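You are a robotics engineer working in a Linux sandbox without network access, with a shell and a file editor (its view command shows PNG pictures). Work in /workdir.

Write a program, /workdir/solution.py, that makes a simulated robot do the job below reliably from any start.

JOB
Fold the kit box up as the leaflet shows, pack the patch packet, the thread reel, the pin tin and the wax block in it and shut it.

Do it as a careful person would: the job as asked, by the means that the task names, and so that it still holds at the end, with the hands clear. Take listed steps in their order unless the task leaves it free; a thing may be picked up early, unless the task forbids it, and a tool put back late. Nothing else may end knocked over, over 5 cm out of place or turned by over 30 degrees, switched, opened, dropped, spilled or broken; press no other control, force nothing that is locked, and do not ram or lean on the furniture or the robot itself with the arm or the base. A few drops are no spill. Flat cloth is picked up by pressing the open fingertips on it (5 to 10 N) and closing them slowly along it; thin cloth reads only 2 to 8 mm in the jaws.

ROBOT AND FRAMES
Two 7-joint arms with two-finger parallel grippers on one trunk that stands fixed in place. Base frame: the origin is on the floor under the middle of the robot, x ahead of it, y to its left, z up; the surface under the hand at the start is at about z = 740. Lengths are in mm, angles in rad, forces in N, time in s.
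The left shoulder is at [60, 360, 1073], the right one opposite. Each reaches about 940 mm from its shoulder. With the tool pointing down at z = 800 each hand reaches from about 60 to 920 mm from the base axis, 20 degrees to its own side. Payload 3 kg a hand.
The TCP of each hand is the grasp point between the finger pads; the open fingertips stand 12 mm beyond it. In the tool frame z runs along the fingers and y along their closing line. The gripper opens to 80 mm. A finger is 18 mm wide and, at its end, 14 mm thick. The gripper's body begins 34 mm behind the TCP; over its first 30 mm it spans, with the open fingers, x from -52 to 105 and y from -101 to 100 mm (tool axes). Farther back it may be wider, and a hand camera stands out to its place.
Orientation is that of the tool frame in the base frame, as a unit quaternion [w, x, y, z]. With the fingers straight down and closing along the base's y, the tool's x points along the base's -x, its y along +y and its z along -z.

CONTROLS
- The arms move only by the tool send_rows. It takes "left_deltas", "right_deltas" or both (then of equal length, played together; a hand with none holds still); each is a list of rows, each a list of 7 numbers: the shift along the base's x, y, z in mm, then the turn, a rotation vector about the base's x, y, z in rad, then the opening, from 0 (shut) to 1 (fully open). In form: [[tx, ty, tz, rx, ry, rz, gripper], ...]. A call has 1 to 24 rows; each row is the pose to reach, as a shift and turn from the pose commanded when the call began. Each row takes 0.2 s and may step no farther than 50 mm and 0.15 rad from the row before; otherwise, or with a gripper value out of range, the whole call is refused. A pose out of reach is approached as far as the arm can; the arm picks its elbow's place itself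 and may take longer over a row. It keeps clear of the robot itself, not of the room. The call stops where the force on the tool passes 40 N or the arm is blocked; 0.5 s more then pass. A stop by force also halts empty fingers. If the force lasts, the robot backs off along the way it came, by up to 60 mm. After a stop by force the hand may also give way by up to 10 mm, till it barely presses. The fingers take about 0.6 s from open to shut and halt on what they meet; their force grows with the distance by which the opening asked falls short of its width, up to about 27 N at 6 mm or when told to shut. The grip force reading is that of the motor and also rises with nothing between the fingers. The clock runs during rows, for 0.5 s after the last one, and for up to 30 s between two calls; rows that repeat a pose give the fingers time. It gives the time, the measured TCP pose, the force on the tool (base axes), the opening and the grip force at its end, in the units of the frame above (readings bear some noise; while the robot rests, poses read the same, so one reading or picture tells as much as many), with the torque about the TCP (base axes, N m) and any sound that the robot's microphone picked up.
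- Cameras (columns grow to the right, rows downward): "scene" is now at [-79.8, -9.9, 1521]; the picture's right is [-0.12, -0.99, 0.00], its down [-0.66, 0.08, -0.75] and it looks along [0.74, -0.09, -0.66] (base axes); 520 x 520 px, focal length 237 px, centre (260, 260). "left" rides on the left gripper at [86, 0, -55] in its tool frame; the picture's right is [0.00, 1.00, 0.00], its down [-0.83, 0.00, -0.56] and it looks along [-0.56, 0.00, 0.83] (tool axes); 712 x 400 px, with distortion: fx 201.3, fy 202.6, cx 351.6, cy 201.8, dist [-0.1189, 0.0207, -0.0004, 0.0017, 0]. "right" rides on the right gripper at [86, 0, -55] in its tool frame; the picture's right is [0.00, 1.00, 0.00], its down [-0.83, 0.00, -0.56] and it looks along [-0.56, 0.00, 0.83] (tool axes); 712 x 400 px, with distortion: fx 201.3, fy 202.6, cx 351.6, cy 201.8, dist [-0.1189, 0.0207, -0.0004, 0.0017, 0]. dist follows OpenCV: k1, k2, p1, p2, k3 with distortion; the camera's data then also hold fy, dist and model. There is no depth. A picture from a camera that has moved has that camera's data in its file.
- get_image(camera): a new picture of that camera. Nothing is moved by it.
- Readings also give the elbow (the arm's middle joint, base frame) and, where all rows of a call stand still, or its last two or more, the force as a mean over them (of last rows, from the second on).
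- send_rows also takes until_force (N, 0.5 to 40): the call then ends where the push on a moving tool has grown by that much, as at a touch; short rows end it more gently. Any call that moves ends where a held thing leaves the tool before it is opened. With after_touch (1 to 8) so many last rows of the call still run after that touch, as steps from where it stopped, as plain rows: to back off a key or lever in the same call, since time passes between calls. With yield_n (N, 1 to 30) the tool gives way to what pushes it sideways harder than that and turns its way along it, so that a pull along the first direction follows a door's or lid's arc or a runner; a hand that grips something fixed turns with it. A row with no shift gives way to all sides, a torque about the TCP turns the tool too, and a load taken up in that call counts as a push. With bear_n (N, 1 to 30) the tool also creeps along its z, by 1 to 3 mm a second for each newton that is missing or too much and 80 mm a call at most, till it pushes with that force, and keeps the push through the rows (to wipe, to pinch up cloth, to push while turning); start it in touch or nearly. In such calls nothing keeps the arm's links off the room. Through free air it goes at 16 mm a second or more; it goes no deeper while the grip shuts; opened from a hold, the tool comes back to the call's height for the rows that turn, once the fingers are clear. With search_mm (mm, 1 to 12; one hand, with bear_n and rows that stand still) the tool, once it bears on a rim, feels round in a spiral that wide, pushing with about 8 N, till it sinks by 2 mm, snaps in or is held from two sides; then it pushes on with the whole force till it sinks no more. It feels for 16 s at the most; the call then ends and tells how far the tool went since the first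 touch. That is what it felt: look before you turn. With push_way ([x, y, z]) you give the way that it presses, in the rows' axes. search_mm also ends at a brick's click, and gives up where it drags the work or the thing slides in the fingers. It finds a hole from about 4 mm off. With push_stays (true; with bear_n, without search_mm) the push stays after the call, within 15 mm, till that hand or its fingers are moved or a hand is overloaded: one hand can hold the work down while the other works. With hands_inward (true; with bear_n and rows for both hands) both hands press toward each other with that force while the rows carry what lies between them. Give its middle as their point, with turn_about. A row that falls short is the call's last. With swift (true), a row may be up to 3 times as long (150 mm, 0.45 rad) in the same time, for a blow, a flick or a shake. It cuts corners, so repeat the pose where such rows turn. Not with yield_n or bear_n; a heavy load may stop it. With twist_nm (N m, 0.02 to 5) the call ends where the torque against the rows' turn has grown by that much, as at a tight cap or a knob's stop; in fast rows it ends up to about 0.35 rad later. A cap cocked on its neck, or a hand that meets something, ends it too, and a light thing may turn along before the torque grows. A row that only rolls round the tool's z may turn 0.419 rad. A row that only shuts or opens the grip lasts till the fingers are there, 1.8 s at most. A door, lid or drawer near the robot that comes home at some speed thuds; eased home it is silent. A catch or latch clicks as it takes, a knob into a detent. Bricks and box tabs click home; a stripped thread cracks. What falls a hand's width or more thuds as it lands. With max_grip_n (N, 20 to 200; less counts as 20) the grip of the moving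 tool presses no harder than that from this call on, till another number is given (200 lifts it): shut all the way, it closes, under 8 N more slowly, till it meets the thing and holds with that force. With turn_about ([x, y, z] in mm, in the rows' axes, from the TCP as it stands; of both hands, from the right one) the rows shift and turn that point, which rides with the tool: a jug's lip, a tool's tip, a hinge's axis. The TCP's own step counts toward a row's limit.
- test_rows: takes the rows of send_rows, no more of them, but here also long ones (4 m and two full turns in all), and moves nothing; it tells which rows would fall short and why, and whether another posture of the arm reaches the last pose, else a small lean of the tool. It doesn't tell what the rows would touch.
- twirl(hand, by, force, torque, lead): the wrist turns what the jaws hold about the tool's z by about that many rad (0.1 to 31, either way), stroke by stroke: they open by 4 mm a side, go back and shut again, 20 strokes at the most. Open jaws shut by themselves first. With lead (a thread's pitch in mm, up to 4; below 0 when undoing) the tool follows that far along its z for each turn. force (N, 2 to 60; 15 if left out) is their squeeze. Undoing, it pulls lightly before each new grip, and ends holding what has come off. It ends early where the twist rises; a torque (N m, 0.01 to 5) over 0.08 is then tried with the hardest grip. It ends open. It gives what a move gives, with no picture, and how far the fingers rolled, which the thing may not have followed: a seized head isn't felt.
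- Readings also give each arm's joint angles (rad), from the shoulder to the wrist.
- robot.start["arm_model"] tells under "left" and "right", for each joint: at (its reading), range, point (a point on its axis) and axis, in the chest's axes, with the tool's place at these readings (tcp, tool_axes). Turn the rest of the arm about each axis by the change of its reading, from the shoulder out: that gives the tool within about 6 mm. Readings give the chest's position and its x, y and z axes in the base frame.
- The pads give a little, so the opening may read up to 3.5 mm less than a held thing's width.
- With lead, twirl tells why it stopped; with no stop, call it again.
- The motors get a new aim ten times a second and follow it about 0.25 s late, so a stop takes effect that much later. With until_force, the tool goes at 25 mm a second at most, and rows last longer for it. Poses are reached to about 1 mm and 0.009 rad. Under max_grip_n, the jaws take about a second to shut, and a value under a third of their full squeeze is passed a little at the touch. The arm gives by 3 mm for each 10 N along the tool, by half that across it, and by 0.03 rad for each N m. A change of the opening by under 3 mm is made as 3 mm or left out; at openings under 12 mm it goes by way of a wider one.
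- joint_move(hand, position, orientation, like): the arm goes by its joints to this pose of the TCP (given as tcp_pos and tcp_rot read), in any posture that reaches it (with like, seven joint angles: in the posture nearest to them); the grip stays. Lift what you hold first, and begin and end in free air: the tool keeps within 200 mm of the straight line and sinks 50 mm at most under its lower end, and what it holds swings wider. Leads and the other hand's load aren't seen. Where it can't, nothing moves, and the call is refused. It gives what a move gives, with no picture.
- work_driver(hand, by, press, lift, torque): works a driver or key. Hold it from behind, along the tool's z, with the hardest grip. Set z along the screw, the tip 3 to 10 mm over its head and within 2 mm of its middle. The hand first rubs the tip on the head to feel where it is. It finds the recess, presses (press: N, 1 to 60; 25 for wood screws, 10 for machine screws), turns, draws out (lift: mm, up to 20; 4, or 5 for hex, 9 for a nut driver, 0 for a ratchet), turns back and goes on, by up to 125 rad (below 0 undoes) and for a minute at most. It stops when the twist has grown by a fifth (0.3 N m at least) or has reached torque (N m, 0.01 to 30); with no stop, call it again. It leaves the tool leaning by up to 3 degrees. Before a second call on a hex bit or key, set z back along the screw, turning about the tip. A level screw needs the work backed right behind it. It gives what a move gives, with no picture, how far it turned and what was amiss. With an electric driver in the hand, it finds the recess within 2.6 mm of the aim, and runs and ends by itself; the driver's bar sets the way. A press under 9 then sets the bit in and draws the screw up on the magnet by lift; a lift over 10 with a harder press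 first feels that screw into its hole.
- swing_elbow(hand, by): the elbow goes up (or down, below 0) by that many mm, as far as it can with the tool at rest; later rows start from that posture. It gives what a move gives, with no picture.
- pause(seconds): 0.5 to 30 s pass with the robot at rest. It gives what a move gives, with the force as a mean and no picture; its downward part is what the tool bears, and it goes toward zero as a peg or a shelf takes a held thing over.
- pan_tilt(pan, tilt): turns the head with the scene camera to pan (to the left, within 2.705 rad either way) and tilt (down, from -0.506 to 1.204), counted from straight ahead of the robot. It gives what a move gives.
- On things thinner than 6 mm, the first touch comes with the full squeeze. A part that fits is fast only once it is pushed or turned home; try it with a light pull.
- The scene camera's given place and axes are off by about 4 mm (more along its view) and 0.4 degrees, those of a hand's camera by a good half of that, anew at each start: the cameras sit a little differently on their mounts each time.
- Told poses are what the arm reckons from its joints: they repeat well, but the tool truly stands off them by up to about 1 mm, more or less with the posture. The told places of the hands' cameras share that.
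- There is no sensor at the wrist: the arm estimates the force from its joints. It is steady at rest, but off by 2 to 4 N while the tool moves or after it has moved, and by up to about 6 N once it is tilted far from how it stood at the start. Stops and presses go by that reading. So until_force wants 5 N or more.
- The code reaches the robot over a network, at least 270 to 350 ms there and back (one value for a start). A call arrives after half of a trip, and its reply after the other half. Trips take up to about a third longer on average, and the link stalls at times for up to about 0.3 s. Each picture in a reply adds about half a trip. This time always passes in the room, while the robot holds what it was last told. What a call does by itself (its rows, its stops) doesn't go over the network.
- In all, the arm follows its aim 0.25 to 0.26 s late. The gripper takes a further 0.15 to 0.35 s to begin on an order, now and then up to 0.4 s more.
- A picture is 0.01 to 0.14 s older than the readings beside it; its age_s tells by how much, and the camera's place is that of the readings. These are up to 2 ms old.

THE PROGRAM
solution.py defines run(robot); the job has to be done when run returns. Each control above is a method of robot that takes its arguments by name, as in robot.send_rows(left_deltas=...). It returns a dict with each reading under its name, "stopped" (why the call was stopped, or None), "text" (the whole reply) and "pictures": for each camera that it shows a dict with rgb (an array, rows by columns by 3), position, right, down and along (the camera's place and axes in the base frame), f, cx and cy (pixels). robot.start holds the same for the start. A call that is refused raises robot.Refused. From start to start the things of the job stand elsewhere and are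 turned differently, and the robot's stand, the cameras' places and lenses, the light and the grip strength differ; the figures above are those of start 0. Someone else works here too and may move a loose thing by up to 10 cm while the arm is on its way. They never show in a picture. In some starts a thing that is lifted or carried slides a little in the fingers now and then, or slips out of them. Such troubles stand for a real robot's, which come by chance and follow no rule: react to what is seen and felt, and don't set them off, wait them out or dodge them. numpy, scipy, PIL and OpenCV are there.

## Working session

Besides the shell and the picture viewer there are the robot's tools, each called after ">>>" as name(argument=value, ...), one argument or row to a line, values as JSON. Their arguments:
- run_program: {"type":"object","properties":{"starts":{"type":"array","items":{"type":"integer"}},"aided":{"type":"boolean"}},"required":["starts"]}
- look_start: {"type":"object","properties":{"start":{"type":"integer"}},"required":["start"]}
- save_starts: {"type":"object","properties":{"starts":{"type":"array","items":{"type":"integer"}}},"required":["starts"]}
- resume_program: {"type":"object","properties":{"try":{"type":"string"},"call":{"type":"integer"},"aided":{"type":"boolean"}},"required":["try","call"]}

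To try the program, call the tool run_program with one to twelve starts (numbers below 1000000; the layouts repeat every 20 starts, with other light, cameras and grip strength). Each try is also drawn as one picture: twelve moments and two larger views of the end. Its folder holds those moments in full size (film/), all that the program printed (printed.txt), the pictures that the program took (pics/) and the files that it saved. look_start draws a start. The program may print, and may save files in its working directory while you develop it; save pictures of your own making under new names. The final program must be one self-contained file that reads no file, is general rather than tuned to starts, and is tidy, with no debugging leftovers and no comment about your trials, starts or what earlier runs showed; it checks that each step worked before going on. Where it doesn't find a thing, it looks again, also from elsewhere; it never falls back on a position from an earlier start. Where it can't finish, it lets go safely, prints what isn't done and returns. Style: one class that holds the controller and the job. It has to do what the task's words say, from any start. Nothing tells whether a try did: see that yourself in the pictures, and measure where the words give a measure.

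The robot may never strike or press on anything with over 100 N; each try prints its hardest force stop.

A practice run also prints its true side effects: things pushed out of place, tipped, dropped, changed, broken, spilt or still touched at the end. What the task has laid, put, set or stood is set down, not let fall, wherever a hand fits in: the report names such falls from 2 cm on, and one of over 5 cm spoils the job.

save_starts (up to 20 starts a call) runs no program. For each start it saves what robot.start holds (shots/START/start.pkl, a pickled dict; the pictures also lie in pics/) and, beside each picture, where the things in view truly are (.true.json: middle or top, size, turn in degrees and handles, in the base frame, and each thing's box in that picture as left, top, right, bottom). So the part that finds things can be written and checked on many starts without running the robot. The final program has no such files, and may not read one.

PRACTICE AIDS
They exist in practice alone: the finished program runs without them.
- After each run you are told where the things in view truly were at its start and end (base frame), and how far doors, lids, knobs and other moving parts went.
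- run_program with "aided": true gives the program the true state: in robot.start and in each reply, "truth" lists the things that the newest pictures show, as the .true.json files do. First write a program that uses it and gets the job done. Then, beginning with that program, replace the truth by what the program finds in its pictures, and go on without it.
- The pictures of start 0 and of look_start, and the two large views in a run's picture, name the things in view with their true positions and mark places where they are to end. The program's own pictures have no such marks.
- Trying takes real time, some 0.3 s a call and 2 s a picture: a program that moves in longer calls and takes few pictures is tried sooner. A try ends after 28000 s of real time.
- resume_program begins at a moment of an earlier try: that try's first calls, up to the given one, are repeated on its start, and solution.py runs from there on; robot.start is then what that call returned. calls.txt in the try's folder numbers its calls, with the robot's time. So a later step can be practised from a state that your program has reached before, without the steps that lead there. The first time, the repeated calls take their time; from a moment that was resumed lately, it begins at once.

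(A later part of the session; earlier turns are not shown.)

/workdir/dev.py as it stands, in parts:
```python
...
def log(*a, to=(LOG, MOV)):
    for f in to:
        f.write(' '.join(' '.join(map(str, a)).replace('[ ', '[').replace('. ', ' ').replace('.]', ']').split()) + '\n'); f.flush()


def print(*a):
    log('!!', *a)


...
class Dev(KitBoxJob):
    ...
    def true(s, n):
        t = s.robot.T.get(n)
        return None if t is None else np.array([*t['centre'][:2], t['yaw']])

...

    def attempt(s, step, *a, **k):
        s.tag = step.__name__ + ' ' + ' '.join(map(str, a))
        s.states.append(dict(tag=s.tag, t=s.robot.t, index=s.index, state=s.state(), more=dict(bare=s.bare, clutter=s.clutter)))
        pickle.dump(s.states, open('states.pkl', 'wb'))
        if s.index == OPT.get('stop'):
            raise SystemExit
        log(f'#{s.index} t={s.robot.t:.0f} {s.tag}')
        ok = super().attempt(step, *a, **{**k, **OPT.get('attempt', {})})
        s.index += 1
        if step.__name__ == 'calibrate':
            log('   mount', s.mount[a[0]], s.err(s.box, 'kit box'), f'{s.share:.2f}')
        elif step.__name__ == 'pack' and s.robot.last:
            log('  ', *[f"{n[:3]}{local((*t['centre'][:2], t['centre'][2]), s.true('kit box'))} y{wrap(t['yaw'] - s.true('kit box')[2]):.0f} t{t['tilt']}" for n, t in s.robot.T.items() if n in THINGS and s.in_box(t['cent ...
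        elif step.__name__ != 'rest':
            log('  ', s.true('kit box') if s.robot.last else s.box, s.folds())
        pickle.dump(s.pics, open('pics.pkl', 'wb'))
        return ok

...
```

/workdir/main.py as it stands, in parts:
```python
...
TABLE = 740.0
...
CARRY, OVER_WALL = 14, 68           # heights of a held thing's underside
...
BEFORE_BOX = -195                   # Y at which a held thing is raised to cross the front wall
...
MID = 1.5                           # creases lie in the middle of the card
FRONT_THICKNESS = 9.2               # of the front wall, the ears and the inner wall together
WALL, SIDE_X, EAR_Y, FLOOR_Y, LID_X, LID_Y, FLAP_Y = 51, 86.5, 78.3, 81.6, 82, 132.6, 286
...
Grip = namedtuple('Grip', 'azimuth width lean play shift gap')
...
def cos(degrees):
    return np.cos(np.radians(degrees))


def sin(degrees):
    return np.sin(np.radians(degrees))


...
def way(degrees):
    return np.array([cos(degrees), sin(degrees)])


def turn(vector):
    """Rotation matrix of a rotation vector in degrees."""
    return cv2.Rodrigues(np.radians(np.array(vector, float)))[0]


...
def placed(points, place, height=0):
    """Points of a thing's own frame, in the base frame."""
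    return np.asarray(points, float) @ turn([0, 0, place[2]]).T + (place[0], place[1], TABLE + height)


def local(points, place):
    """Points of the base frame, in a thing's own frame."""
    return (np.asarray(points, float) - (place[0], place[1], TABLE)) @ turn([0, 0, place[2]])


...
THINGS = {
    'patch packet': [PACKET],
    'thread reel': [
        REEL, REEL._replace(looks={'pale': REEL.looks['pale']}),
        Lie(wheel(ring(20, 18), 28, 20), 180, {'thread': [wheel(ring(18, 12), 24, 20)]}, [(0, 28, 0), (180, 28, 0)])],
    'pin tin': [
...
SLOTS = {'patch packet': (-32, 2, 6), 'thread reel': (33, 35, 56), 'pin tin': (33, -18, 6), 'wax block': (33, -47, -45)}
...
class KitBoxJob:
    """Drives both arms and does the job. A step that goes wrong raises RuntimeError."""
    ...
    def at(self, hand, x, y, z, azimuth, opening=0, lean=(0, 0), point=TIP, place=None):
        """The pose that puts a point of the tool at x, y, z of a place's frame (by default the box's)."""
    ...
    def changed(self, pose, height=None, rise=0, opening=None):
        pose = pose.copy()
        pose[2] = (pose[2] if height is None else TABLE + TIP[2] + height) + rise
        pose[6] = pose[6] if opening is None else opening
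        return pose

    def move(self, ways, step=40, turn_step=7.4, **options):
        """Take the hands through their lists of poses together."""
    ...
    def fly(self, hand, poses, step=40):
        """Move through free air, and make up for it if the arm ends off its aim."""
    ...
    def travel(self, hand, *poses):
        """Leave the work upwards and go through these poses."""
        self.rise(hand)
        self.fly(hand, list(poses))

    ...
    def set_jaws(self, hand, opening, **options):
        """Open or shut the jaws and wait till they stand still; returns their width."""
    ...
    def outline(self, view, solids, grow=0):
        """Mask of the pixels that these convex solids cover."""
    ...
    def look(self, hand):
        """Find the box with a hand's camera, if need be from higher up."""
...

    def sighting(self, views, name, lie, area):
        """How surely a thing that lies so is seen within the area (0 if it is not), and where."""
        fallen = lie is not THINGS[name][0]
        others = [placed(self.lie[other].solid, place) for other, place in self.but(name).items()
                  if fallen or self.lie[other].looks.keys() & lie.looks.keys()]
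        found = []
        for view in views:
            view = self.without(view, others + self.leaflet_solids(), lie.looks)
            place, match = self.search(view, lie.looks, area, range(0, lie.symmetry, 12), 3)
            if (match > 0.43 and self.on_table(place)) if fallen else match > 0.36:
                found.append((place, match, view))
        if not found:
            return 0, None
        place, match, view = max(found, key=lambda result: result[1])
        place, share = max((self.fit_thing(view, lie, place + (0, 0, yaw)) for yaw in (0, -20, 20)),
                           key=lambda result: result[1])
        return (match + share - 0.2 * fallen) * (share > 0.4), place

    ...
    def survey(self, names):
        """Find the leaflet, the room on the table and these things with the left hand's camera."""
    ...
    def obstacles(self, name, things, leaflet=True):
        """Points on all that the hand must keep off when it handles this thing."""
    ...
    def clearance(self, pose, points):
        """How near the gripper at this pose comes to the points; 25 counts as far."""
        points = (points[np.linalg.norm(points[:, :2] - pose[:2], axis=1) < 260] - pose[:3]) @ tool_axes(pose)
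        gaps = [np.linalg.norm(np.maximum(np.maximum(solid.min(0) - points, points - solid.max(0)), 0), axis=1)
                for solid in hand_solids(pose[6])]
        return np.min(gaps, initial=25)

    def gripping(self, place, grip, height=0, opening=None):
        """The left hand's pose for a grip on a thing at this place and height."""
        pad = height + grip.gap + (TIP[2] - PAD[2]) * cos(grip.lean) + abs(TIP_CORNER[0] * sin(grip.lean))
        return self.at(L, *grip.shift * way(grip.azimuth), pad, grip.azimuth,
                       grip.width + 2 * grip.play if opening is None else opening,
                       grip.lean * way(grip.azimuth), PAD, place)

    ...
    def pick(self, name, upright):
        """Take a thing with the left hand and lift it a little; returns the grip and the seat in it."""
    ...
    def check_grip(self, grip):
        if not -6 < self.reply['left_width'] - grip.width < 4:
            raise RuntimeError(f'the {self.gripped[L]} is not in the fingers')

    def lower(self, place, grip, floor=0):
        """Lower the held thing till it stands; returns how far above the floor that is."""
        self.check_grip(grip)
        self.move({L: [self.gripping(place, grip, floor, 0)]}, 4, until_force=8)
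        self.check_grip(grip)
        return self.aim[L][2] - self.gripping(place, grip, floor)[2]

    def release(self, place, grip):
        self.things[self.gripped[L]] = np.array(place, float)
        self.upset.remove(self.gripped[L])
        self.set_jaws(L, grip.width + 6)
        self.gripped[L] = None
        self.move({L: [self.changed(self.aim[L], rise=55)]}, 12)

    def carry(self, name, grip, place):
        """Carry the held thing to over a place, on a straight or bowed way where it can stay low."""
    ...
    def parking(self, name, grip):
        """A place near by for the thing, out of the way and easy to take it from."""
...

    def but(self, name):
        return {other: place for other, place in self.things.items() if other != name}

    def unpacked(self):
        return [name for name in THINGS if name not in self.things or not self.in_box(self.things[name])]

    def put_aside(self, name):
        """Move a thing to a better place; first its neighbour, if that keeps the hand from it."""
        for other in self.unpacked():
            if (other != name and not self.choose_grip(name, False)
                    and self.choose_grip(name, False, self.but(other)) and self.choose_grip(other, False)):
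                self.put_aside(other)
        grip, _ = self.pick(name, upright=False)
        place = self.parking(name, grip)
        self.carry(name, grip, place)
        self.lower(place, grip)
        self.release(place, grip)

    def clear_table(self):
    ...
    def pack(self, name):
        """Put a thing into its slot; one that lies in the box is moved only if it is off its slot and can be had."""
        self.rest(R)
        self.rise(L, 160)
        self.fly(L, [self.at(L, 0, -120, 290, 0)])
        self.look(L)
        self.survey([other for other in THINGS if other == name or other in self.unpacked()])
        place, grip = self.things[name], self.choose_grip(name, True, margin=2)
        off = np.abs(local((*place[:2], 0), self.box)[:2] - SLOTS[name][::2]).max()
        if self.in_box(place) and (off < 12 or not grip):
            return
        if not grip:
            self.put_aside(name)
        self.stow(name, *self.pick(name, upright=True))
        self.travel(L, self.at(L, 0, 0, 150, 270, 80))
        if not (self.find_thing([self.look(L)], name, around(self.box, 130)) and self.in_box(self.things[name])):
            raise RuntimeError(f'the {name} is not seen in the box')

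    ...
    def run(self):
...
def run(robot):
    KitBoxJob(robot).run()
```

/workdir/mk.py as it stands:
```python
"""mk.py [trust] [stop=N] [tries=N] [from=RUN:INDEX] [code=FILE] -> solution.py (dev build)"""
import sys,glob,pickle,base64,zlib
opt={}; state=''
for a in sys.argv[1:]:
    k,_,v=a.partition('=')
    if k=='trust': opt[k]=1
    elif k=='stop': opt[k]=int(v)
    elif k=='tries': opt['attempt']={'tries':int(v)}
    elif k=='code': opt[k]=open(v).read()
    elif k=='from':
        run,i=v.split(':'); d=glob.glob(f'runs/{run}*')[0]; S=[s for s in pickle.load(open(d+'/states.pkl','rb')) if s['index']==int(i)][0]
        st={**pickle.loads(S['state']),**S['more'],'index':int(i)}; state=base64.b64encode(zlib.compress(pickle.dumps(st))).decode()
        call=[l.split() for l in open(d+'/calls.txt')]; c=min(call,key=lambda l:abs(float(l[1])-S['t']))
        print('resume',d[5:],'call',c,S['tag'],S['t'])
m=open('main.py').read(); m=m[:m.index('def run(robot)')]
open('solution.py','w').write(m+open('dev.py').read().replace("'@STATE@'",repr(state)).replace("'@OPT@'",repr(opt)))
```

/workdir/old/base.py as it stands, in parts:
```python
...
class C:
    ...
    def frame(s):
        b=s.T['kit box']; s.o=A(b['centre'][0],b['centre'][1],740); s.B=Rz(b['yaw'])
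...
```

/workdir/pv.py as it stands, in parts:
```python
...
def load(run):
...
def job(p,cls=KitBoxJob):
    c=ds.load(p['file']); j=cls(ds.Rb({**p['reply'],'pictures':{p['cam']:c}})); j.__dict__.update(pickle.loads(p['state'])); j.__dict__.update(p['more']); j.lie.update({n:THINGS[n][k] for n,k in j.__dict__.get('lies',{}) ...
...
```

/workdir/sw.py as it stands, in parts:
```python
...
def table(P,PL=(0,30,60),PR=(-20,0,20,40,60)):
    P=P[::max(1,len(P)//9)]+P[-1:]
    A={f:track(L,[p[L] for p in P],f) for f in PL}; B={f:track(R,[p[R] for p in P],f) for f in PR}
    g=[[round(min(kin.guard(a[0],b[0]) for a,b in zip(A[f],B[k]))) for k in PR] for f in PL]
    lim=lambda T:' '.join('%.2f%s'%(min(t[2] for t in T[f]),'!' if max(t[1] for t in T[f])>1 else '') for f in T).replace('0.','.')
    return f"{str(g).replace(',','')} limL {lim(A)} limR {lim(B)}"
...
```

View /workdir/v/a.png

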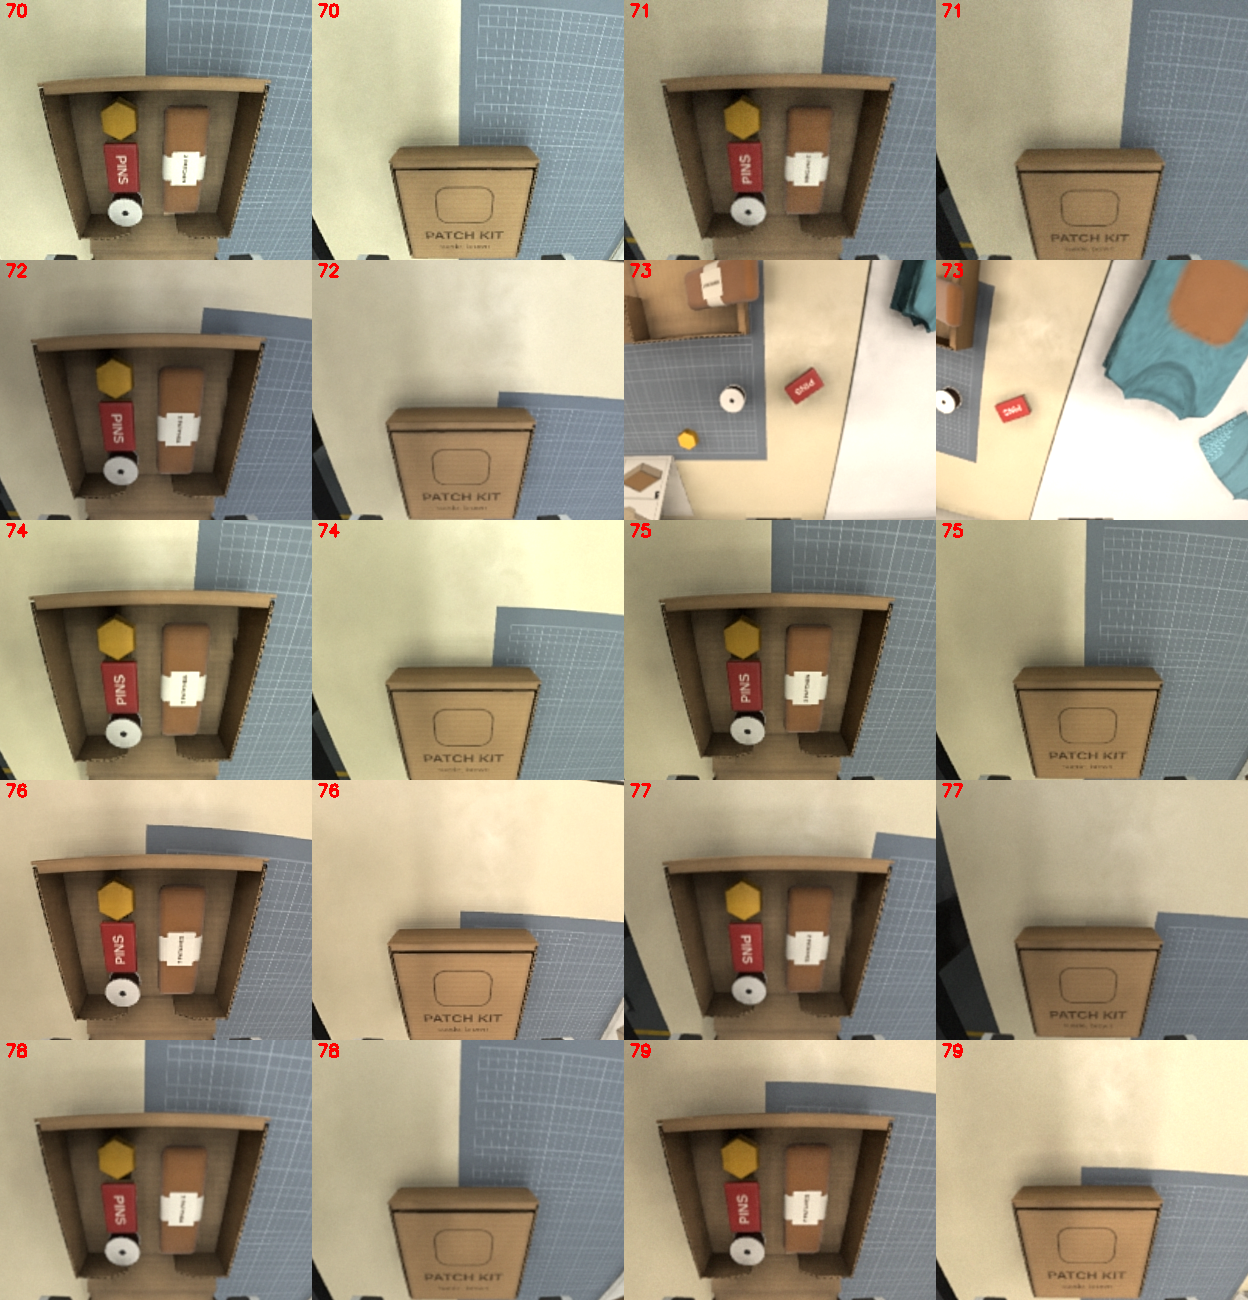

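```bash
cd /workdir && python3 - <<'EOF'
s=open('main.py').read()
def rep(a,b):
    global s
    assert s.count(a)==1,(a,s.count(a))
    s=s.replace(a,b)
rep('''    def sighting(self, views, name, lie, area):''','''    def perched(self, points, perch):
        """Points of a thing, in the base frame, if it is at this X, Y, Z, slope and yaw in the box frame."""
        return placed(points @ (turn([-perch[3], 0, 0]) @ turn([0, 0, perch[4]])).T + perch[:3], self.box)

    def find_perch(self, name):
        """Look whether a thing sits on the front wall or leans on it; returns how, or None."""
        lie, x, views = self.lie[name], SLOTS[name][0], []
        for y, azimuth in ((-10, 270), (-90, 0), (-150, 270)):
            self.travel(L, self.at(L, x, y, 170, azimuth, 80))
            views.append(self.view(L))

        def model(perch):
            return [(view, colour, [self.perched(solid, perch) for solid in solids])
                    for view in views for colour, solids in lie.looks.items()]

        length, guesses = np.ptp(lie.solid[:, 0]), [(0, WALL + 2 * MID, 0)]
        for side, slope in itertools.product((1, -1), (24, 28, 33, 40, 52, 66, 82)):
            out = FRONT_THICKNESS / 2 + (min(length, WALL / sin(slope)) - length / 2) * cos(slope)
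            guesses.append((side * out, MID + length / 2 * sin(slope), side * slope))
        perch, share = max((self.fit(model, (x, y - EAR_Y, z, slope, 270 - lie.grips[0][0]), (8, 12, 12, 12, 8), 24)
                            for y, z, slope in guesses), key=lambda result: result[1])
        return perch if share > 0.45 and self.perched(lie.solid, perch)[:, 2].max() > TABLE + 46 else None

    def sighting(self, views, name, lie, area):''')
rep('''        grip, _ = self.pick(name, upright=False)
        place = self.parking(name, grip)
        self.carry(name, grip, place)
        self.lower(place, grip)
        self.release(place, grip)
''','''        self.park(name, self.pick(name, upright=False)[0])

    def take_off_wall(self, name, perch):
        """Take a thing that has slipped onto the front wall, level it and lay it on the table."""
        azimuth, width, _ = self.lie[name].grips[0]
        middle = self.perched(self.lie[name].solid.mean(axis=0), perch)
        place = np.array([*middle[:2], self.box[2] + perch[4]])
        points = self.obstacles(name, self.things)

        def taking(lean, off=0, opening=width + 18):
            return self.at(L, 0, 0, middle[2] - TABLE, azimuth, opening, -lean * way(azimuth), (0, 0, 4 + off), place)

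        leans = [lean for lean in range(-40, 41, 2) if self.clearance(taking(lean), points) > 2]
        if not leans:
            raise RuntimeError(f'the hand finds no room at the {name}')
        lean = min(leans, key=lambda lean: abs(lean - perch[3]))
        grip = Grip(azimuth, width, np.clip(perch[3] - lean, -46, 28), 9, 0, 2)
        self.fly(L, [self.changed(taking(lean, 45), 150), taking(lean, 45)], 25)
        self.move({L: [taking(lean)]}, 5, until_force=10)
        self.things[name], self.gripped[L] = place, name
        self.set_jaws(L, 0, max_grip_n=20)
        self.check_grip(grip)
        self.move({L: [taking(lean, 15, 0), self.changed(taking(lean, 15, 0), OVER_WALL + 10)]}, 5)
        self.park(name, grip)
''')
rep('''    def but(self, name):''','''    def park(self, name, grip):
        place = self.parking(name, grip)
        self.carry(name, grip, place)
        self.lower(place, grip)
        self.release(place, grip)

    def but(self, name):''')
rep('''        self.look(L)
        self.survey([other for other in THINGS if other == name or other in self.unpacked()])
''','''        self.look(L)
        perch = self.find_perch(name) if name in self.upset else None
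        if perch is not None:
            self.take_off_wall(name, perch)
        self.survey([other for other in THINGS if other == name or other in self.unpacked()])
''')
open('main.py','w').write(s)
d=open('dev.py').read()
if 'find_perch' not in d:
    d=d.replace('''    def attempt(s, step, *a, **k):''','''    def find_perch(s, name):
        fits, fit = [], s.fit
        s.__class__.fit, old = (lambda s_, *a, **k: fits.append(KitBoxJob.fit(s_, *a, **k)) or fits[-1]), s.__class__.fit
        t0 = time.process_time()
        try:
            r = super().find_perch(name)
        finally:
            s.__class__.fit = old
        b, t = max(fits, key=lambda f: f[1]), s.robot.T.get(name)
        log(f'  p{len(s.pics) - 1} perch', r is not None, b[0], f'{b[1]:.2f} cpu{time.process_time() - t0:.0f}', *([] if t is None else ['true', local(t['centre'], s.true('kit box')), 'seen', local(s.perched(s.lie[name].solid.mean(0), b[0]), s.true('kit box')), t['tilt']]))
        return r

    def attempt(s, step, *a, **k):''')
    open('dev.py','w').write(d)
EOF
cat > drop.py <<'EOF'
"""drop.py name:Y,Y,... ... -> t_drop.py : practice code that lets things go at given Y over the front wall"""
import sys
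full={'pat':'patch packet','thr':'thread reel','pin':'pin tin','wax':'wax block'}
D={full[a[:3]]:[int(v) for v in a[4:].split(',')] for a in sys.argv[1:]}
open('t_drop.py','w').write(f'''
DROPS={D}
def stow(s, name, grip, seat):
    if not DROPS.get(name):
        return KitBoxJob.stow(s, name, grip, seat)
    y = DROPS[name].pop(0)
    slot = lambda y: np.array([*placed((SLOTS[name][0], y, 0), s.box)[:2], s.box[2] + 270 - grip.azimuth])
    s.carry(name, grip, slot(BEFORE_BOX))
    s.fly(L, [s.gripping(slot(v), grip, OVER_WALL, 0) for v in (BEFORE_BOX, y)], 25)
    s.gripped[L] = None
    s.set_jaws(L, grip.width + 16)
    raise RuntimeError(f'DROPPED at {{y}}')
type(job).stow = stow
job.run()
''')
EOF
python3 drop.py pat:-60,-78,-100,-35,-125 && python3 mk.py from=080_start56:18 stop=19 tries=12 code=t_drop.py
```

```text
resume 080_start56 call ['476', '1034.0', 's', 'send_rows'] pack patch packet 1034.0
```

>>> resume_program(
  try="080_start56",
  call=476,
  aided=true,
)

```text
start 56: the program ran to its end; ended at 1517 s after 240 calls; force stops 0; side effects: patch packet was let fall 3 cm into its place; picture: runs/082_start56/film.png
truly, at the start (base frame, mm): kit box middle [520.0, -172.0, 741.0], turned -146.0 degrees; patch packet middle [400.0, 95.0, 750.0], turned 79.0 degrees; kit box inside top [521.0, -174.0, 743.0], turned -146.0 degrees; thread reel middle [778.0, 104.0, 754.0], turned 102.0 degrees; pin tin middle [535.0, 119.0, 749.0], turned -164.0 degrees; wax block middle [520.0, 212.0, 749.0], turned -26.0 degrees; kit box back wall middle [581.0, -261.0, 741.0], turned to -0.0 degrees (shut 90.0, open 0.0); kit box left back ear middle [673.0, -197.0, 741.0], turned to 0.0 degrees (shut 90.0, open 0.0); kit box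 left side middle [612.0, -109.0, 741.0], turned to 0.0 degrees (shut 90.0, open 0.0); kit box lid middle [638.0, -345.0, 741.0], turned to 0.0 degrees (shut 90.0, open 0.0); kit box left lid wing middle [724.0, -290.0, 741.0], turned to 0.0 degrees (shut 90.0, open 0.0); kit box right back ear middle [488.0, -324.0, 741.0], turned to 0.0 degrees (shut 90.0, open 0.0); folded teal t-shirt middle [444.0, 436.0, 791.0], turned -90.0 degrees; kit box right side middle [427.0, -236.0, 741.0], turned to 0.0 degrees (shut 90.0, open 0.0); box leaflet middle [874.0, -184.0, 873.0], turned -87.0 degrees; kit box right lid wing middle [556.0, -405.0, 741.0], turned to 0.0 degrees (shut 90.0, open 0.0)
truly, at the end (base frame, mm): kit box middle [476.0, 47.0, 741.0], turned -179.0 degrees; patch packet middle [508.0, 82.0, 782.0], turned 91.0 degrees; kit box inside top [476.0, 46.0, 743.0], turned -179.0 degrees; thread reel middle [778.0, 104.0, 754.0], turned 102.0 degrees; pin tin middle [440.0, 240.0, 749.0], turned -134.0 degrees; wax block middle [520.0, 215.0, 749.0], turned -30.0 degrees; kit box lid flap middle [482.0, -180.0, 895.0], turned to 71.5 degrees (shut 90.0, open 0.0); kit box wall top middle [475.0, 126.0, 793.0], turned to 89.3 degrees (shut 90.0, open 0.0); kit box left side middle [563.0, 49.0, 767.0], turned to 89.2 degrees (shut 90.0, open 0.0); kit box front wall middle [475.0, 129.0, 767.0], turned to 89.4 degrees (shut 90.0, open 0.0); kit box inner wall middle [475.0, 122.0, 767.0], turned to 89.9 degrees (shut 90.0, open 0.0); kit box lid middle [480.0, -131.0, 825.0], turned to -0.0 degrees (shut 90.0, open 0.0); kit box right lid wing middle [399.0, -122.0, 842.0], turned to 93.4 degrees (shut 90.0, open 0.0); kit box left back ear middle [536.0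, -29.0, 767.0], turned to 91.2 degrees (shut 90.0, open 0.0); kit box left lid wing middle [562.0, -118.0, 842.0], turned to 90.2 degrees (shut 90.0, open 0.0); cone dish middle [528.0, -708.0, 745.0], turned -90.0 degrees
truly, parts that move: kit box back wall turns from 90 (shut) to 0 (open) degrees: -0 at the start, -1.9 to 89.9 on the way, 41.1 at the end; kit box left back ear turns from 90 (shut) to 0 (open) degrees: 0 at the start, -68 to 172 on the way, 91.2 at the end; kit box left side turns from 90 (shut) to 0 (open) degrees: 0 at the start, 0 to 157.5 on the way, 89.2 at the end; kit box lid turns from 90 (shut) to 0 (open) degrees: 0 at the start, -4 to 9 on the way, -0 at the end; kit box left lid wing turns from 90 (shut) to 0 (open) degrees: 0 at the start, 0 to 168.7 on the way, 90.2 at the end; kit box right back ear turns from 90 (shut) to 0 (open) degrees: 0 at the start, -69.1 to 172 on the way, 91.1 at the end; kit box right side turns from 90 (shut) to 0 (open) degrees: 0 at the start, 0 to 157.9 on the way, 89.2 at the end; kit box right lid wing turns from 90 (shut) to 0 (open) degrees: 0 at the start, 0 to 169.7 on the way, 93.4 at the end
```

```bash
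cd /workdir && d=$(ls -d runs/* | tail -1); echo $d; grep -v " seat " $d/log.txt | cut -c1-220
```

```text
runs/082_start56
#18 t=1034 pack patch packet
!! pack patch packet: DROPPED at -60
p9 perch False [-32.7 -60.8 40.1 40.3 269.9] 0.45 cpu1 true [-32 -56.5 51 ] seen [-31.9 -55.3 47.7] 40
p11 patch packet None None LIE0/40 NOT SEEN
p12 patch packet None None LIE0/40 NOT SEEN
p13 patch packet None None LIE0/40 NOT SEEN
p14 patch packet None None LIE0/40 NOT SEEN
!! pack patch packet: the patch packet is not seen
p18 perch True [-33.4 -60.9 39.9 40.6 270.1] 0.45 cpu1 true [-32 -56.5 51 ] seen [-32.2 -55.5 47.5] 40
!! pack patch packet: DROPPED at -78
p27 perch True [-29.1 -90.2 44.6 -45 267.9] 0.59 cpu1 true [-27.7 -98.5 52 ] seen [-27.4 -98.8 51.6] 45
!! pack patch packet: DROPPED at -100
p36 perch True [-31.6 -100.8 45.6 -26.7 269.8] 0.55 cpu1 true [-30.8 -105.5 54 ] seen [-30.1 -106.4 54.5] 25
!! pack patch packet: DROPPED at -35
p45 perch False [-32.2 -36.1 33.2 25.3 269.1] 0.40 cpu1 true [-32.6 -34.4 42 ] seen [-31.9 -32.6 42.2] 29
p47 patch packet None None LIE0/29 NOT SEEN
p48 patch packet None None LIE0/29 NOT SEEN
p49 patch packet None None LIE0/29 NOT SEEN
p50 patch packet None None LIE0/29 NOT SEEN
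!! pack patch packet: the patch packet is not seen
p54 perch False [-32.9 -35.8 33.7 25.3 269.1] 0.39 cpu1 true [-32.6 -34.4 42 ] seen [-31.9 -32.6 42.8] 29
p56 patch packet None None LIE0/29 NOT SEEN
p57 patch packet None None LIE0/29 NOT SEEN
p58 patch packet None None LIE0/29 NOT SEEN
p59 patch packet None None LIE0/29 NOT SEEN
!! pack patch packet: the patch packet is not seen
p63 perch False [-33 -35.8 33.5 25.4 269 ] 0.39 cpu1 true [-32.6 -34.4 42 ] seen [-31.8 -32.5 42.5] 29
p65 patch packet None None LIE0/29 NOT SEEN
p66 patch packet None None LIE0/29 NOT SEEN
p67 patch packet None None LIE0/29 NOT SEEN
p68 patch packet None None LIE0/29 NOT SEEN
!! pack patch packet: the patch packet is not seen
p72 perch False [-32.8 -35.6 33.6 24.9 269 ] 0.38 cpu1 true [-32.6 -34.4 42 ] seen [-31.8 -32.4 42.7] 29
p74 patch packet [516 68.6 80.2] [ 8 -13.4 -10.8] LIE0/29
pat[-32.6 -34.4 42 ] y-90 t29
```

```bash
cd /workdir && sed -i 's/return perch if share > 0.45 and/return perch if share > 0.3 and/' main.py && python3 drop.py pat:-35,-20,-125,-140,-175 thr:-78,-70,-86,-95 pin:-78,-66,-90,-100 wax:-78,-88,-68 && python3 mk.py from=080_start56:18 stop=22 tries=9 code=t_drop.py
```

```text
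resume 080_start56 call ['476', '1034.0', 's', 'send_rows'] pack patch packet 1034.0
```

>>> resume_program(
  try="080_start56",
  call=476,
  aided=true,
)

```text
start 56: the program ran to its end; ended at 1316 s after 142 calls; force stops 0; side effects: patch packet was let fall 4 cm into its place; picture: runs/083_start56/film.png
truly, at the start (base frame, mm): kit box middle [520.0, -172.0, 741.0], turned -146.0 degrees; patch packet middle [400.0, 95.0, 750.0], turned 79.0 degrees; kit box inside top [521.0, -174.0, 743.0], turned -146.0 degrees; thread reel middle [778.0, 104.0, 754.0], turned 102.0 degrees; pin tin middle [535.0, 119.0, 749.0], turned -164.0 degrees; wax block middle [520.0, 212.0, 749.0], turned -26.0 degrees; kit box back wall middle [581.0, -261.0, 741.0], turned to -0.0 degrees (shut 90.0, open 0.0); kit box left back ear middle [673.0, -197.0, 741.0], turned to 0.0 degrees (shut 90.0, open 0.0); kit box left side middle [612.0, -109.0, 741.0], turned to 0.0 degrees (shut 90.0, open 0.0); kit box lid middle [638.0, -345.0, 741.0], turned to 0.0 degrees (shut 90.0, open 0.0); kit box left lid wing middle [724.0, -290.0, 741.0], turned to 0.0 degrees (shut 90.0, open 0.0); kit box right back ear middle [488.0, -324.0, 741.0], turned to 0.0 degrees (shut 90.0, open 0.0); folded teal t-shirt middle [444.0, 436.0, 791.0], turned -90.0 degrees; kit box right side middle [427.0, -236.0, 741.0], turned to 0.0 degrees (shut 90.0, open 0.0); box leaflet middle [874.0, -184.0, 873.0], turned -87.0 degrees; kit box right lid wing middle [556.0, -405.0, 741.0], turned to 0.0 degrees (shut 90.0, open 0.0)
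truly, at the end (base frame, mm): kit box middle [476.0, 47.0, 741.0], turned -179.0 degrees; patch packet middle [508.0, 67.0, 779.0], turned 92.0 degrees; kit box inside top [476.0, 46.0, 743.0], turned -179.0 degrees; thread reel middle [778.0, 104.0, 754.0], turned 102.0 degrees; pin tin middle [440.0, 240.0, 749.0], turned -134.0 degrees; wax block middle [520.0, 212.0, 749.0], turned -26.0 degrees; folded teal t-shirt middle [444.0, 436.0, 791.0], turned -90.0 degrees; folded teal t-shirt middle [446.0, 442.0, 771.0], turned -89.0 degrees; folded teal t-shirt middle [434.0, 436.0, 750.0], turned -91.0 degrees; kit box lid flap middle [482.0, -179.0, 896.0], turned to 71.5 degrees (shut 90.0, open 0.0); kit box lid middle [480.0, -130.0, 826.0], turned to 0.1 degrees (shut 90.0, open 0.0); kit box right lid wing middle [399.0, -121.0, 843.0], turned to 93.4 degrees (shut 90.0, open 0.0); kit box left lid wing middle [562.0, -118.0, 843.0], turned to 90.2 degrees (shut 90.0, open 0.0); kit box wall top middle [475.0, 126.0, 793.0], turned to 89.3 degrees (shut 90.0, open 0.0); kit box front wall middle [475.0, 129.0, 767.0], turned to 89.4 degrees (shut 90.0, open 0.0); cone dish middle [528.0, -708.0, 745.0], turned -90.0 degrees
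truly, parts that move: kit box back wall turns from 90 (shut) to 0 (open) degrees: -0 at the start, -0 to 41.4 on the way, 41.4 at the end; kit box left back ear turns from 90 (shut) to 0 (open) degrees: 0 at the start, 0 to 91.2 on the way, 91.2 at the end; kit box left side turns from 90 (shut) to 0 (open) degrees: 0 at the start, 0 to 89.2 on the way, 89.2 at the end; kit box lid turns from 90 (shut) to 0 (open) degrees: 0 at the start, 0 to 0.1 on the way, 0.1 at the end; kit box left lid wing turns from 90 (shut) to 0 (open) degrees: 0 at the start, 0 to 90.2 on the way, 90.2 at the end; kit box right back ear turns from 90 (shut) to 0 (open) degrees: 0 at the start, 0 to 91.1 on the way, 91.1 at the end; kit box right side turns from 90 (shut) to 0 (open) degrees: 0 at the start, 0 to 89.2 on the way, 89.2 at the end; kit box right lid wing turns from 90 (shut) to 0 (open) degrees: 0 at the start, 0 to 93.4 on the way, 93.4 at the end
```

```bash
cd /workdir && d=$(ls -d runs/* | tail -1); echo $d; grep -v " seat " $d/log.txt | cut -c1-220 | uniq -f1
```

```text
runs/083_start56
#18 t=1034 pack patch packet
!! pack patch packet: DROPPED at -35
p9 perch True [-31.5 -36 33.9 25.1 270 ] 0.39 cpu1 true [-31.6 -34.5 42 ] seen [-30.7 -32.6 43 ] 29
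!! pack patch packet: the hand finds no room at the patch packet
p13 perch True [-31.3 -36.2 34.3 25.8 269.9] 0.38 cpu1 true [-31.6 -34.5 42 ] seen [-30.7 -32.7 43.3] 29
!! pack patch packet: DROPPED at -20
p22 perch True [-32.7 -18.9 28 21.4 269.8] 0.40 cpu1 true [-32.3 -19.4 39 ] seen [-32.5 -16.1 37.3] 25
!! pack patch packet: the hand finds no room at the patch packet
p26 perch True [-32.5 -19.3 27.5 21.9 269.9] 0.39 cpu1 true [-32.3 -19.4 39 ] seen [-32.6 -16.3 36.8] 25
!! pack patch packet: the hand finds no room at the patch packet
p30 perch True [-33.1 -18.8 27.7 21.7 269.6] 0.41 cpu1 true [-32.3 -19.4 39 ] seen [-32.4 -16.1 37 ] 25
!! pack patch packet: the hand finds no room at the patch packet
p34 perch True [-33.1 -19.1 28.3 22 269.8] 0.38 cpu1 true [-32.3 -19.4 39 ] seen [-32.5 -16.5 37.6] 25
!! pack patch packet: the hand finds no room at the patch packet
p38 perch True [-33.2 -19.1 28 21 269.4] 0.42 cpu1 true [-32.3 -19.4 39 ] seen [-32.3 -16.4 37.4] 25
!! pack patch packet: the hand finds no room at the patch packet
p42 perch True [-33.2 -19 27.8 21.4 269.9] 0.39 cpu1 true [-32.3 -19.4 39 ] seen [-32.4 -16.4 37.1] 25
!! pack patch packet: the hand finds no room at the patch packet
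pat[-32.3 -19.4 39 ] y-89 t25
#19 t=1312 rest right
#20 t=1313 rest left
!! Not done: pack the patch packet, pack the thread reel, pack the pin tin, pack the wax block, shut the lid
```

```bash
cd /workdir && python3 - <<'EOF'
s=open('main.py').read()
def rep(a,b):
    global s
    assert s.count(a)==1,(a,s.count(a))
    s=s.replace(a,b)
rep('''        azimuth, width, _ = self.lie[name].grips[0]
        middle = self.perched(self.lie[name].solid.mean(axis=0), perch)
        place = np.array([*middle[:2], self.box[2] + perch[4]])
        points = self.obstacles(name, self.things)

        def taking(lean, off=0, opening=width + 18):
            return self.at(L, 0, 0, middle[2] - TABLE, azimuth, opening, -lean * way(azimuth), (0, 0, 4 + off), place)
''','''        azimuth, width, shift = self.lie[name].grips[0]
        shift *= np.clip(perch[3] / 25, -1, 1)
        spot = self.perched(self.lie[name].solid.mean(axis=0) + (*shift * way(azimuth), 0), perch)
        place, points = np.array([*spot[:2], self.box[2] + perch[4]]), self.obstacles(name, self.things)

        def taking(lean, off=0, opening=width + 18):
            return self.at(L, 0, 0, spot[2] - TABLE, azimuth, opening, -lean * way(azimuth), (0, 0, 4 + off), place)
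''')
rep('''-46, 28), 9, 0, 2)''','''-46, 28), 9, shift, 2)''')
open('main.py','w').write(s)
EOF
python3 drop.py pat:-20,-125,-140,-175 thr:-78,-70,-86,-95 pin:-78,-66,-90,-100 wax:-78,-88,-68 && python3 mk.py from=080_start56:18 stop=22 tries=8 code=t_drop.py
```

```text
resume 080_start56 call ['476', '1034.0', 's', 'send_rows'] pack patch packet 1034.0
```

>>> resume_program(
  try="080_start56",
  call=476,
  aided=true,
)

```text
start 56: the program ran to its end; ended at 1390 s after 177 calls; force stops 0; side effects: kit patches was dropped, not set down; patch packet was let fall 5 cm into its place; picture: runs/084_start56/film.png
truly, at the start (base frame, mm): kit box middle [520.0, -172.0, 741.0], turned -146.0 degrees; patch packet middle [400.0, 95.0, 750.0], turned 79.0 degrees; kit box inside top [521.0, -174.0, 743.0], turned -146.0 degrees; thread reel middle [778.0, 104.0, 754.0], turned 102.0 degrees; pin tin middle [535.0, 119.0, 749.0], turned -164.0 degrees; wax block middle [520.0, 212.0, 749.0], turned -26.0 degrees; kit box back wall middle [581.0, -261.0, 741.0], turned to -0.0 degrees (shut 90.0, open 0.0); kit box left back ear middle [673.0, -197.0, 741.0], turned to 0.0 degrees (shut 90.0, open 0.0); kit box left side middle [612.0, -109.0, 741.0], turned to 0.0 degrees (shut 90.0, open 0.0); kit box lid middle [638.0, -345.0, 741.0], turned to 0.0 degrees (shut 90.0, open 0.0); kit box left lid wing middle [724.0, -290.0, 741.0], turned to 0.0 degrees (shut 90.0, open 0.0); kit box right back ear middle [488.0, -324.0, 741.0], turned to 0.0 degrees (shut 90.0, open 0.0); folded teal t-shirt middle [444.0, 436.0, 791.0], turned -90.0 degrees; kit box right side middle [427.0, -236.0, 741.0], turned to 0.0 degrees (shut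 90.0, open 0.0); box leaflet middle [874.0, -184.0, 873.0], turned -87.0 degrees; kit box right lid wing middle [556.0, -405.0, 741.0], turned to 0.0 degrees (shut 90.0, open 0.0)
truly, at the end (base frame, mm): kit box middle [476.0, 47.0, 741.0], turned -179.0 degrees; patch packet middle [484.0, 211.0, 760.0], turned 68.0 degrees; kit box inside top [476.0, 46.0, 743.0], turned -179.0 degrees; thread reel middle [778.0, 104.0, 754.0], turned 102.0 degrees; pin tin middle [440.0, 241.0, 749.0], turned -133.0 degrees; wax block middle [521.0, 211.0, 749.0], turned -26.0 degrees; folded teal t-shirt middle [444.0, 436.0, 791.0], turned -90.0 degrees; folded teal t-shirt middle [446.0, 442.0, 771.0], turned -89.0 degrees; folded teal t-shirt middle [434.0, 436.0, 750.0], turned -91.0 degrees; kit box lid flap middle [482.0, -179.0, 896.0], turned to 71.5 degrees (shut 90.0, open 0.0); kit box lid middle [480.0, -130.0, 826.0], turned to 0.1 degrees (shut 90.0, open 0.0); kit box right lid wing middle [399.0, -121.0, 843.0], turned to 93.4 degrees (shut 90.0, open 0.0); kit box left lid wing middle [562.0, -118.0, 843.0], turned to 90.2 degrees (shut 90.0, open 0.0); kit box wall top middle [475.0, 126.0, 793.0], turned to 89.3 degrees (shut 90.0, open 0.0); kit box front wall middle [475.0, 129.0, 767.0], turned to 89.4 degrees (shut 90.0, open 0.0); cone dish middle [528.0, -708.0, 745.0], turned -90.0 degrees
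truly, parts that move: kit box back wall turns from 90 (shut) to 0 (open) degrees: -0 at the start, -0 to 41.4 on the way, 41.4 at the end; kit box left back ear turns from 90 (shut) to 0 (open) degrees: 0 at the start, 0 to 91.2 on the way, 91.2 at the end; kit box left side turns from 90 (shut) to 0 (open) degrees: 0 at the start, 0 to 89.2 on the way, 89.2 at the end; kit box lid turns from 90 (shut) to 0 (open) degrees: 0 at the start, 0 to 0.1 on the way, 0.1 at the end; kit box left lid wing turns from 90 (shut) to 0 (open) degrees: 0 at the start, 0 to 90.2 on the way, 90.2 at the end; kit box right back ear turns from 90 (shut) to 0 (open) degrees: 0 at the start, 0 to 91.1 on the way, 91.1 at the end; kit box right side turns from 90 (shut) to 0 (open) degrees: 0 at the start, 0 to 89.2 on the way, 89.2 at the end; kit box right lid wing turns from 90 (shut) to 0 (open) degrees: 0 at the start, 0 to 93.4 on the way, 93.4 at the end
```

```bash
cd /workdir && d=$(ls -d runs/* | tail -1); echo $d; grep -v " seat " $d/log.txt | cut -c1-220 | uniq -f1
```

```text
runs/084_start56
#18 t=1034 pack patch packet
!! pack patch packet: DROPPED at -20
p9 perch True [-32.9 -19 27.4 21.7 269.3] 0.41 cpu1 true [-32.3 -19.4 39 ] seen [-32.4 -16.1 36.7] 25
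!! pack patch packet: DROPPED at -125
p18 perch False [-25.3 -158.4 12.8 4.2 270.3] 0.55 cpu1 true [-22.8 -159.6 25 ] seen [-23 -158.6 22.7] 34
p20 patch packet [499.4 208.4 90.7] [3.4 1.4 -1.3] LIE0/34
1193.4 pick:945<put_aside:1045 stopped in row 3 (left hand): the force on the tool changed
!! pack patch packet: the fingers meet something at the wax block
p26 perch True [-45.3 -89.9 65.5 87.1 270.6] 0.35 cpu1 true [-10.9 -163.8 20 ] seen [-43.8 -81.1 66 ] 28
!! pack patch packet: the patch packet is not in the fingers
p30 perch True [-43.8 -89.8 69.1 87 269.7] 0.37 cpu1 true [-10.9 -163.8 20 ] seen [-42.4 -81.2 69.6] 28
!! pack patch packet: the patch packet is not in the fingers
p34 perch True [-44.2 -89.9 64.2 87.2 268.9] 0.37 cpu1 true [-10.9 -163.8 20 ] seen [-43.5 -80.9 64.7] 28
!! pack patch packet: the patch packet is not in the fingers
p38 perch True [-46.4 -89.7 63.3 87.1 269.5] 0.37 cpu1 true [-10.9 -163.8 20 ] seen [-44.5 -81.1 63.8] 28
!! pack patch packet: the patch packet is not in the fingers
p42 perch True [-45.4 -89.7 63.2 86.9 268.8] 0.37 cpu1 true [-10.9 -163.8 20 ] seen [-43.8 -81.2 63.7] 28
!! pack patch packet: the patch packet is not in the fingers

#19 t=1384 rest right
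#20 t=1385 rest left
!! Not done: pack the patch packet, pack the thread reel, pack the pin tin, pack the wax block, shut the lid
```

```bash
cd /workdir && python3 - <<'EOF'
s=open('main.py').read()
def rep(a,b):
    global s
    assert s.count(a)==1,(a,s.count(a))
    s=s.replace(a,b)
rep('''        length, guesses = np.ptp''','''        def fitted(y, z, slope):
            perch, share = self.fit(model, (x, y - EAR_Y, z, slope, 270 - lie.grips[0][0]), (8, 12, 12, 12, 8), 24)
            filled = [cv2.mean(np.uint8(view[colour] > 0), self.outline(view, solids))[0]
                      for view, colour, solids in model(perch)]
            return share + np.mean(filled), perch

        length, guesses = np.ptp''')
rep('''        perch, share = max((self.fit(model, (x, y - EAR_Y, z, slope, 270 - lie.grips[0][0]), (8, 12, 12, 12, 8), 24)
                            for y, z, slope in guesses), key=lambda result: result[1])
        return perch if share > 0.3 and''','''        sure, perch = max((fitted(*guess) for guess in guesses), key=lambda result: result[0])
        return perch if sure > 0.9 and''')
open('main.py','w').write(s)
d=open('dev.py').read()
a=d.index('    def find_perch'); b=d.index('    def attempt')
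d=d[:a]+'''    def find_perch(s, name):
        import builtins
        best = []
        globals()['max'] = lambda *a, **k: best.append(builtins.max(*a, **k)) or best[-1]
        try:
            r = super().find_perch(name)
        finally:
            del globals()['max']
        (sure, p), t = best[-1], s.robot.T.get(name)
        log(f'  p{len(s.pics) - 1} perch', r is not None, p, f'{sure:.2f}', *([] if t is None else ['true', local(t['centre'], s.true('kit box')), 'seen', local(s.perched(s.lie[name].solid.mean(0), p), s.true('kit box')), t['tilt']]))
        return r

'''+d[b:]
open('dev.py','w').write(d)
EOF
cat > pe.py <<'EOF'
import pv,glob,re,sys,builtins,numpy as np,main
from main import *
np.set_printoptions(precision=0,suppress=True,linewidth=200)
best=[]; main.max=lambda *a,**k: best.append(builtins.max(*a,**k)) or best[-1]
for k in sys.argv[1:]:
  for d in glob.glob(f'runs/{k}_*'):
    P=pv.load(d[5:]); last=None
    for m in re.finditer(r'p(\d+) perch.*true (\[.*?\]).* (\d+)\n',open(d+'/log.txt').read()):
        if m[2]==last: continue
        last=m[2]; i=int(m[1]); V=[pv.job(p)[0].view(L) for p in P[i-2:i+1]]; j=pv.job(P[i])[0]
        j.travel=lambda *a:None; j.view=lambda c:V.pop(0); n=P[i]['tag'][5:]
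        r=j.find_perch(n); s,p=best[-1]
        print(k,i,n,r is not None,f'{s:.2f}',p,local(j.perched(j.lie[n].solid.mean(0),p),j.box),'true',m[2],m[3])
EOF
python3 pe.py 082 083 084
python3 drop.py thr:-78,-70,-86,-95 pin:-78,-66,-90,-55 wax:-78,-88,-68 && python3 mk.py from=080_start56:18 stop=22 tries=8 code=t_drop.py
```

```text
082 9 patch packet True 0.96 [-33. -61.  40.  40. 270.] [-33. -54.  48.] true [-32 -56.5 51 ] 40
082 27 patch packet True 1.35 [-29. -90.  45. -45. 268.] [-29. -97.  52.] true [-27.7 -98.5 52 ] 45
082 36 patch packet True 1.36 [ -32. -101.   46.  -27.  270.] [ -32. -105.   55.] true [-30.8 -105.5 54 ] 25
082 45 patch packet True 1.01 [-32. -36.  33.  25. 269.] [-32. -32.  42.] true [-32.6 -34.4 42 ] 29
083 9 patch packet True 0.96 [-31. -36.  34.  25. 270.] [-31. -32.  43.] true [-31.6 -34.5 42 ] 29
083 22 patch packet True 1.01 [-33. -19.  28.  21. 270.] [-33. -15.  37.] true [-32.3 -19.4 39 ] 25
084 9 patch packet True 1.00 [-33. -19.  27.  22. 269.] [-33. -15.  37.] true [-32.3 -19.4 39 ] 25
084 18 patch packet False 1.24 [ -25. -158.   13.    4.  270.] [ -25. -158.   23.] true [-22.8 -159.6 25 ] 34
084 26 patch packet False 0.74 [-45. -90.  66.  87. 271.] [-45. -80.  66.] true [-10.9 -163.8 20 ] 28
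resume 080_start56 call ['476', '1034.0', 's', 'send_rows'] pack patch packet 1034.0
```

>>> resume_program(
  try="080_start56",
  call=476,
  aided=true,
)

```text
start 56: the program ran to its end; ended at 1462 s after 226 calls; force stops 0; side effects: thread reel was let fall 4 cm into its place; picture: runs/085_start56/film.png
truly, at the start (base frame, mm): kit box middle [520.0, -172.0, 741.0], turned -146.0 degrees; patch packet middle [400.0, 95.0, 750.0], turned 79.0 degrees; kit box inside top [521.0, -174.0, 743.0], turned -146.0 degrees; thread reel middle [778.0, 104.0, 754.0], turned 102.0 degrees; pin tin middle [535.0, 119.0, 749.0], turned -164.0 degrees; wax block middle [520.0, 212.0, 749.0], turned -26.0 degrees; kit box back wall middle [581.0, -261.0, 741.0], turned to -0.0 degrees (shut 90.0, open 0.0); kit box left back ear middle [673.0, -197.0, 741.0], turned to 0.0 degrees (shut 90.0, open 0.0); kit box left side middle [612.0, -109.0, 741.0], turned to 0.0 degrees (shut 90.0, open 0.0); kit box lid middle [638.0, -345.0, 741.0], turned to 0.0 degrees (shut 90.0, open 0.0); kit box left lid wing middle [724.0, -290.0, 741.0], turned to 0.0 degrees (shut 90.0, open 0.0); kit box right back ear middle [488.0, -324.0, 741.0], turned to 0.0 degrees (shut 90.0, open 0.0); folded teal t-shirt middle [444.0, 436.0, 791.0], turned -90.0 degrees; kit box right side middle [427.0, -236.0, 741.0], turned to 0.0 degrees (shut 90.0, open 0.0); box leaflet middle [874.0, -184.0, 873.0], turned -87.0 degrees; kit box right lid wing middle [556.0, -405.0, 741.0], turned to 0.0 degrees (shut 90.0, open 0.0)
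truly, at the end (base frame, mm): kit box middle [476.0, 47.0, 741.0], turned -179.0 degrees; patch packet middle [508.0, 43.0, 753.0], turned 92.0 degrees; kit box inside top [476.0, 46.0, 743.0], turned -179.0 degrees; thread reel middle [442.0, 105.0, 763.0], turned -179.0 degrees; pin tin middle [440.0, 124.0, 804.0], turned 91.0 degrees; wax block middle [520.0, 212.0, 749.0], turned -26.0 degrees; kit box wall top middle [475.0, 126.0, 793.0], turned to 89.3 degrees (shut 90.0, open 0.0); kit box front wall middle [475.0, 129.0, 767.0], turned to 89.4 degrees (shut 90.0, open 0.0); kit box inner wall middle [475.0, 122.0, 767.0], turned to 89.9 degrees (shut 90.0, open 0.0); kit box right side middle [390.0, 45.0, 767.0], turned to 89.2 degrees (shut 90.0, open 0.0); kit box left side middle [563.0, 49.0, 767.0], turned to 89.2 degrees (shut 90.0, open 0.0); kit box lid flap middle [482.0, -179.0, 896.0], turned to 71.5 degrees (shut 90.0, open 0.0); folded teal t-shirt middle [444.0, 436.0, 791.0], turned -90.0 degrees; kit box right back ear middle [420.0, -32.0, 767.0], turned to 91.1 degrees (shut 90.0, open 0.0); folded teal t-shirt middle [446.0, 442.0, 771.0], turned -89.0 degrees; kit box left back ear middle [536.0, -29.0, 767.0], turned to 91.2 degrees (shut 90.0, open 0.0)
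truly, parts that move: kit box back wall turns from 90 (shut) to 0 (open) degrees: -0 at the start, -0 to 41.4 on the way, 41.4 at the end; kit box left back ear turns from 90 (shut) to 0 (open) degrees: 0 at the start, 0 to 91.2 on the way, 91.2 at the end; kit box left side turns from 90 (shut) to 0 (open) degrees: 0 at the start, 0 to 89.2 on the way, 89.2 at the end; kit box lid turns from 90 (shut) to 0 (open) degrees: 0 at the start, 0 to 0.1 on the way, 0 at the end; kit box left lid wing turns from 90 (shut) to 0 (open) degrees: 0 at the start, 0 to 90.2 on the way, 90.2 at the end; kit box right back ear turns from 90 (shut) to 0 (open) degrees: 0 at the start, 0 to 91.1 on the way, 91.1 at the end; kit box right side turns from 90 (shut) to 0 (open) degrees: 0 at the start, 0 to 89.2 on the way, 89.2 at the end; kit box right lid wing turns from 90 (shut) to 0 (open) degrees: 0 at the start, 0 to 93.4 on the way, 93.4 at the end
```

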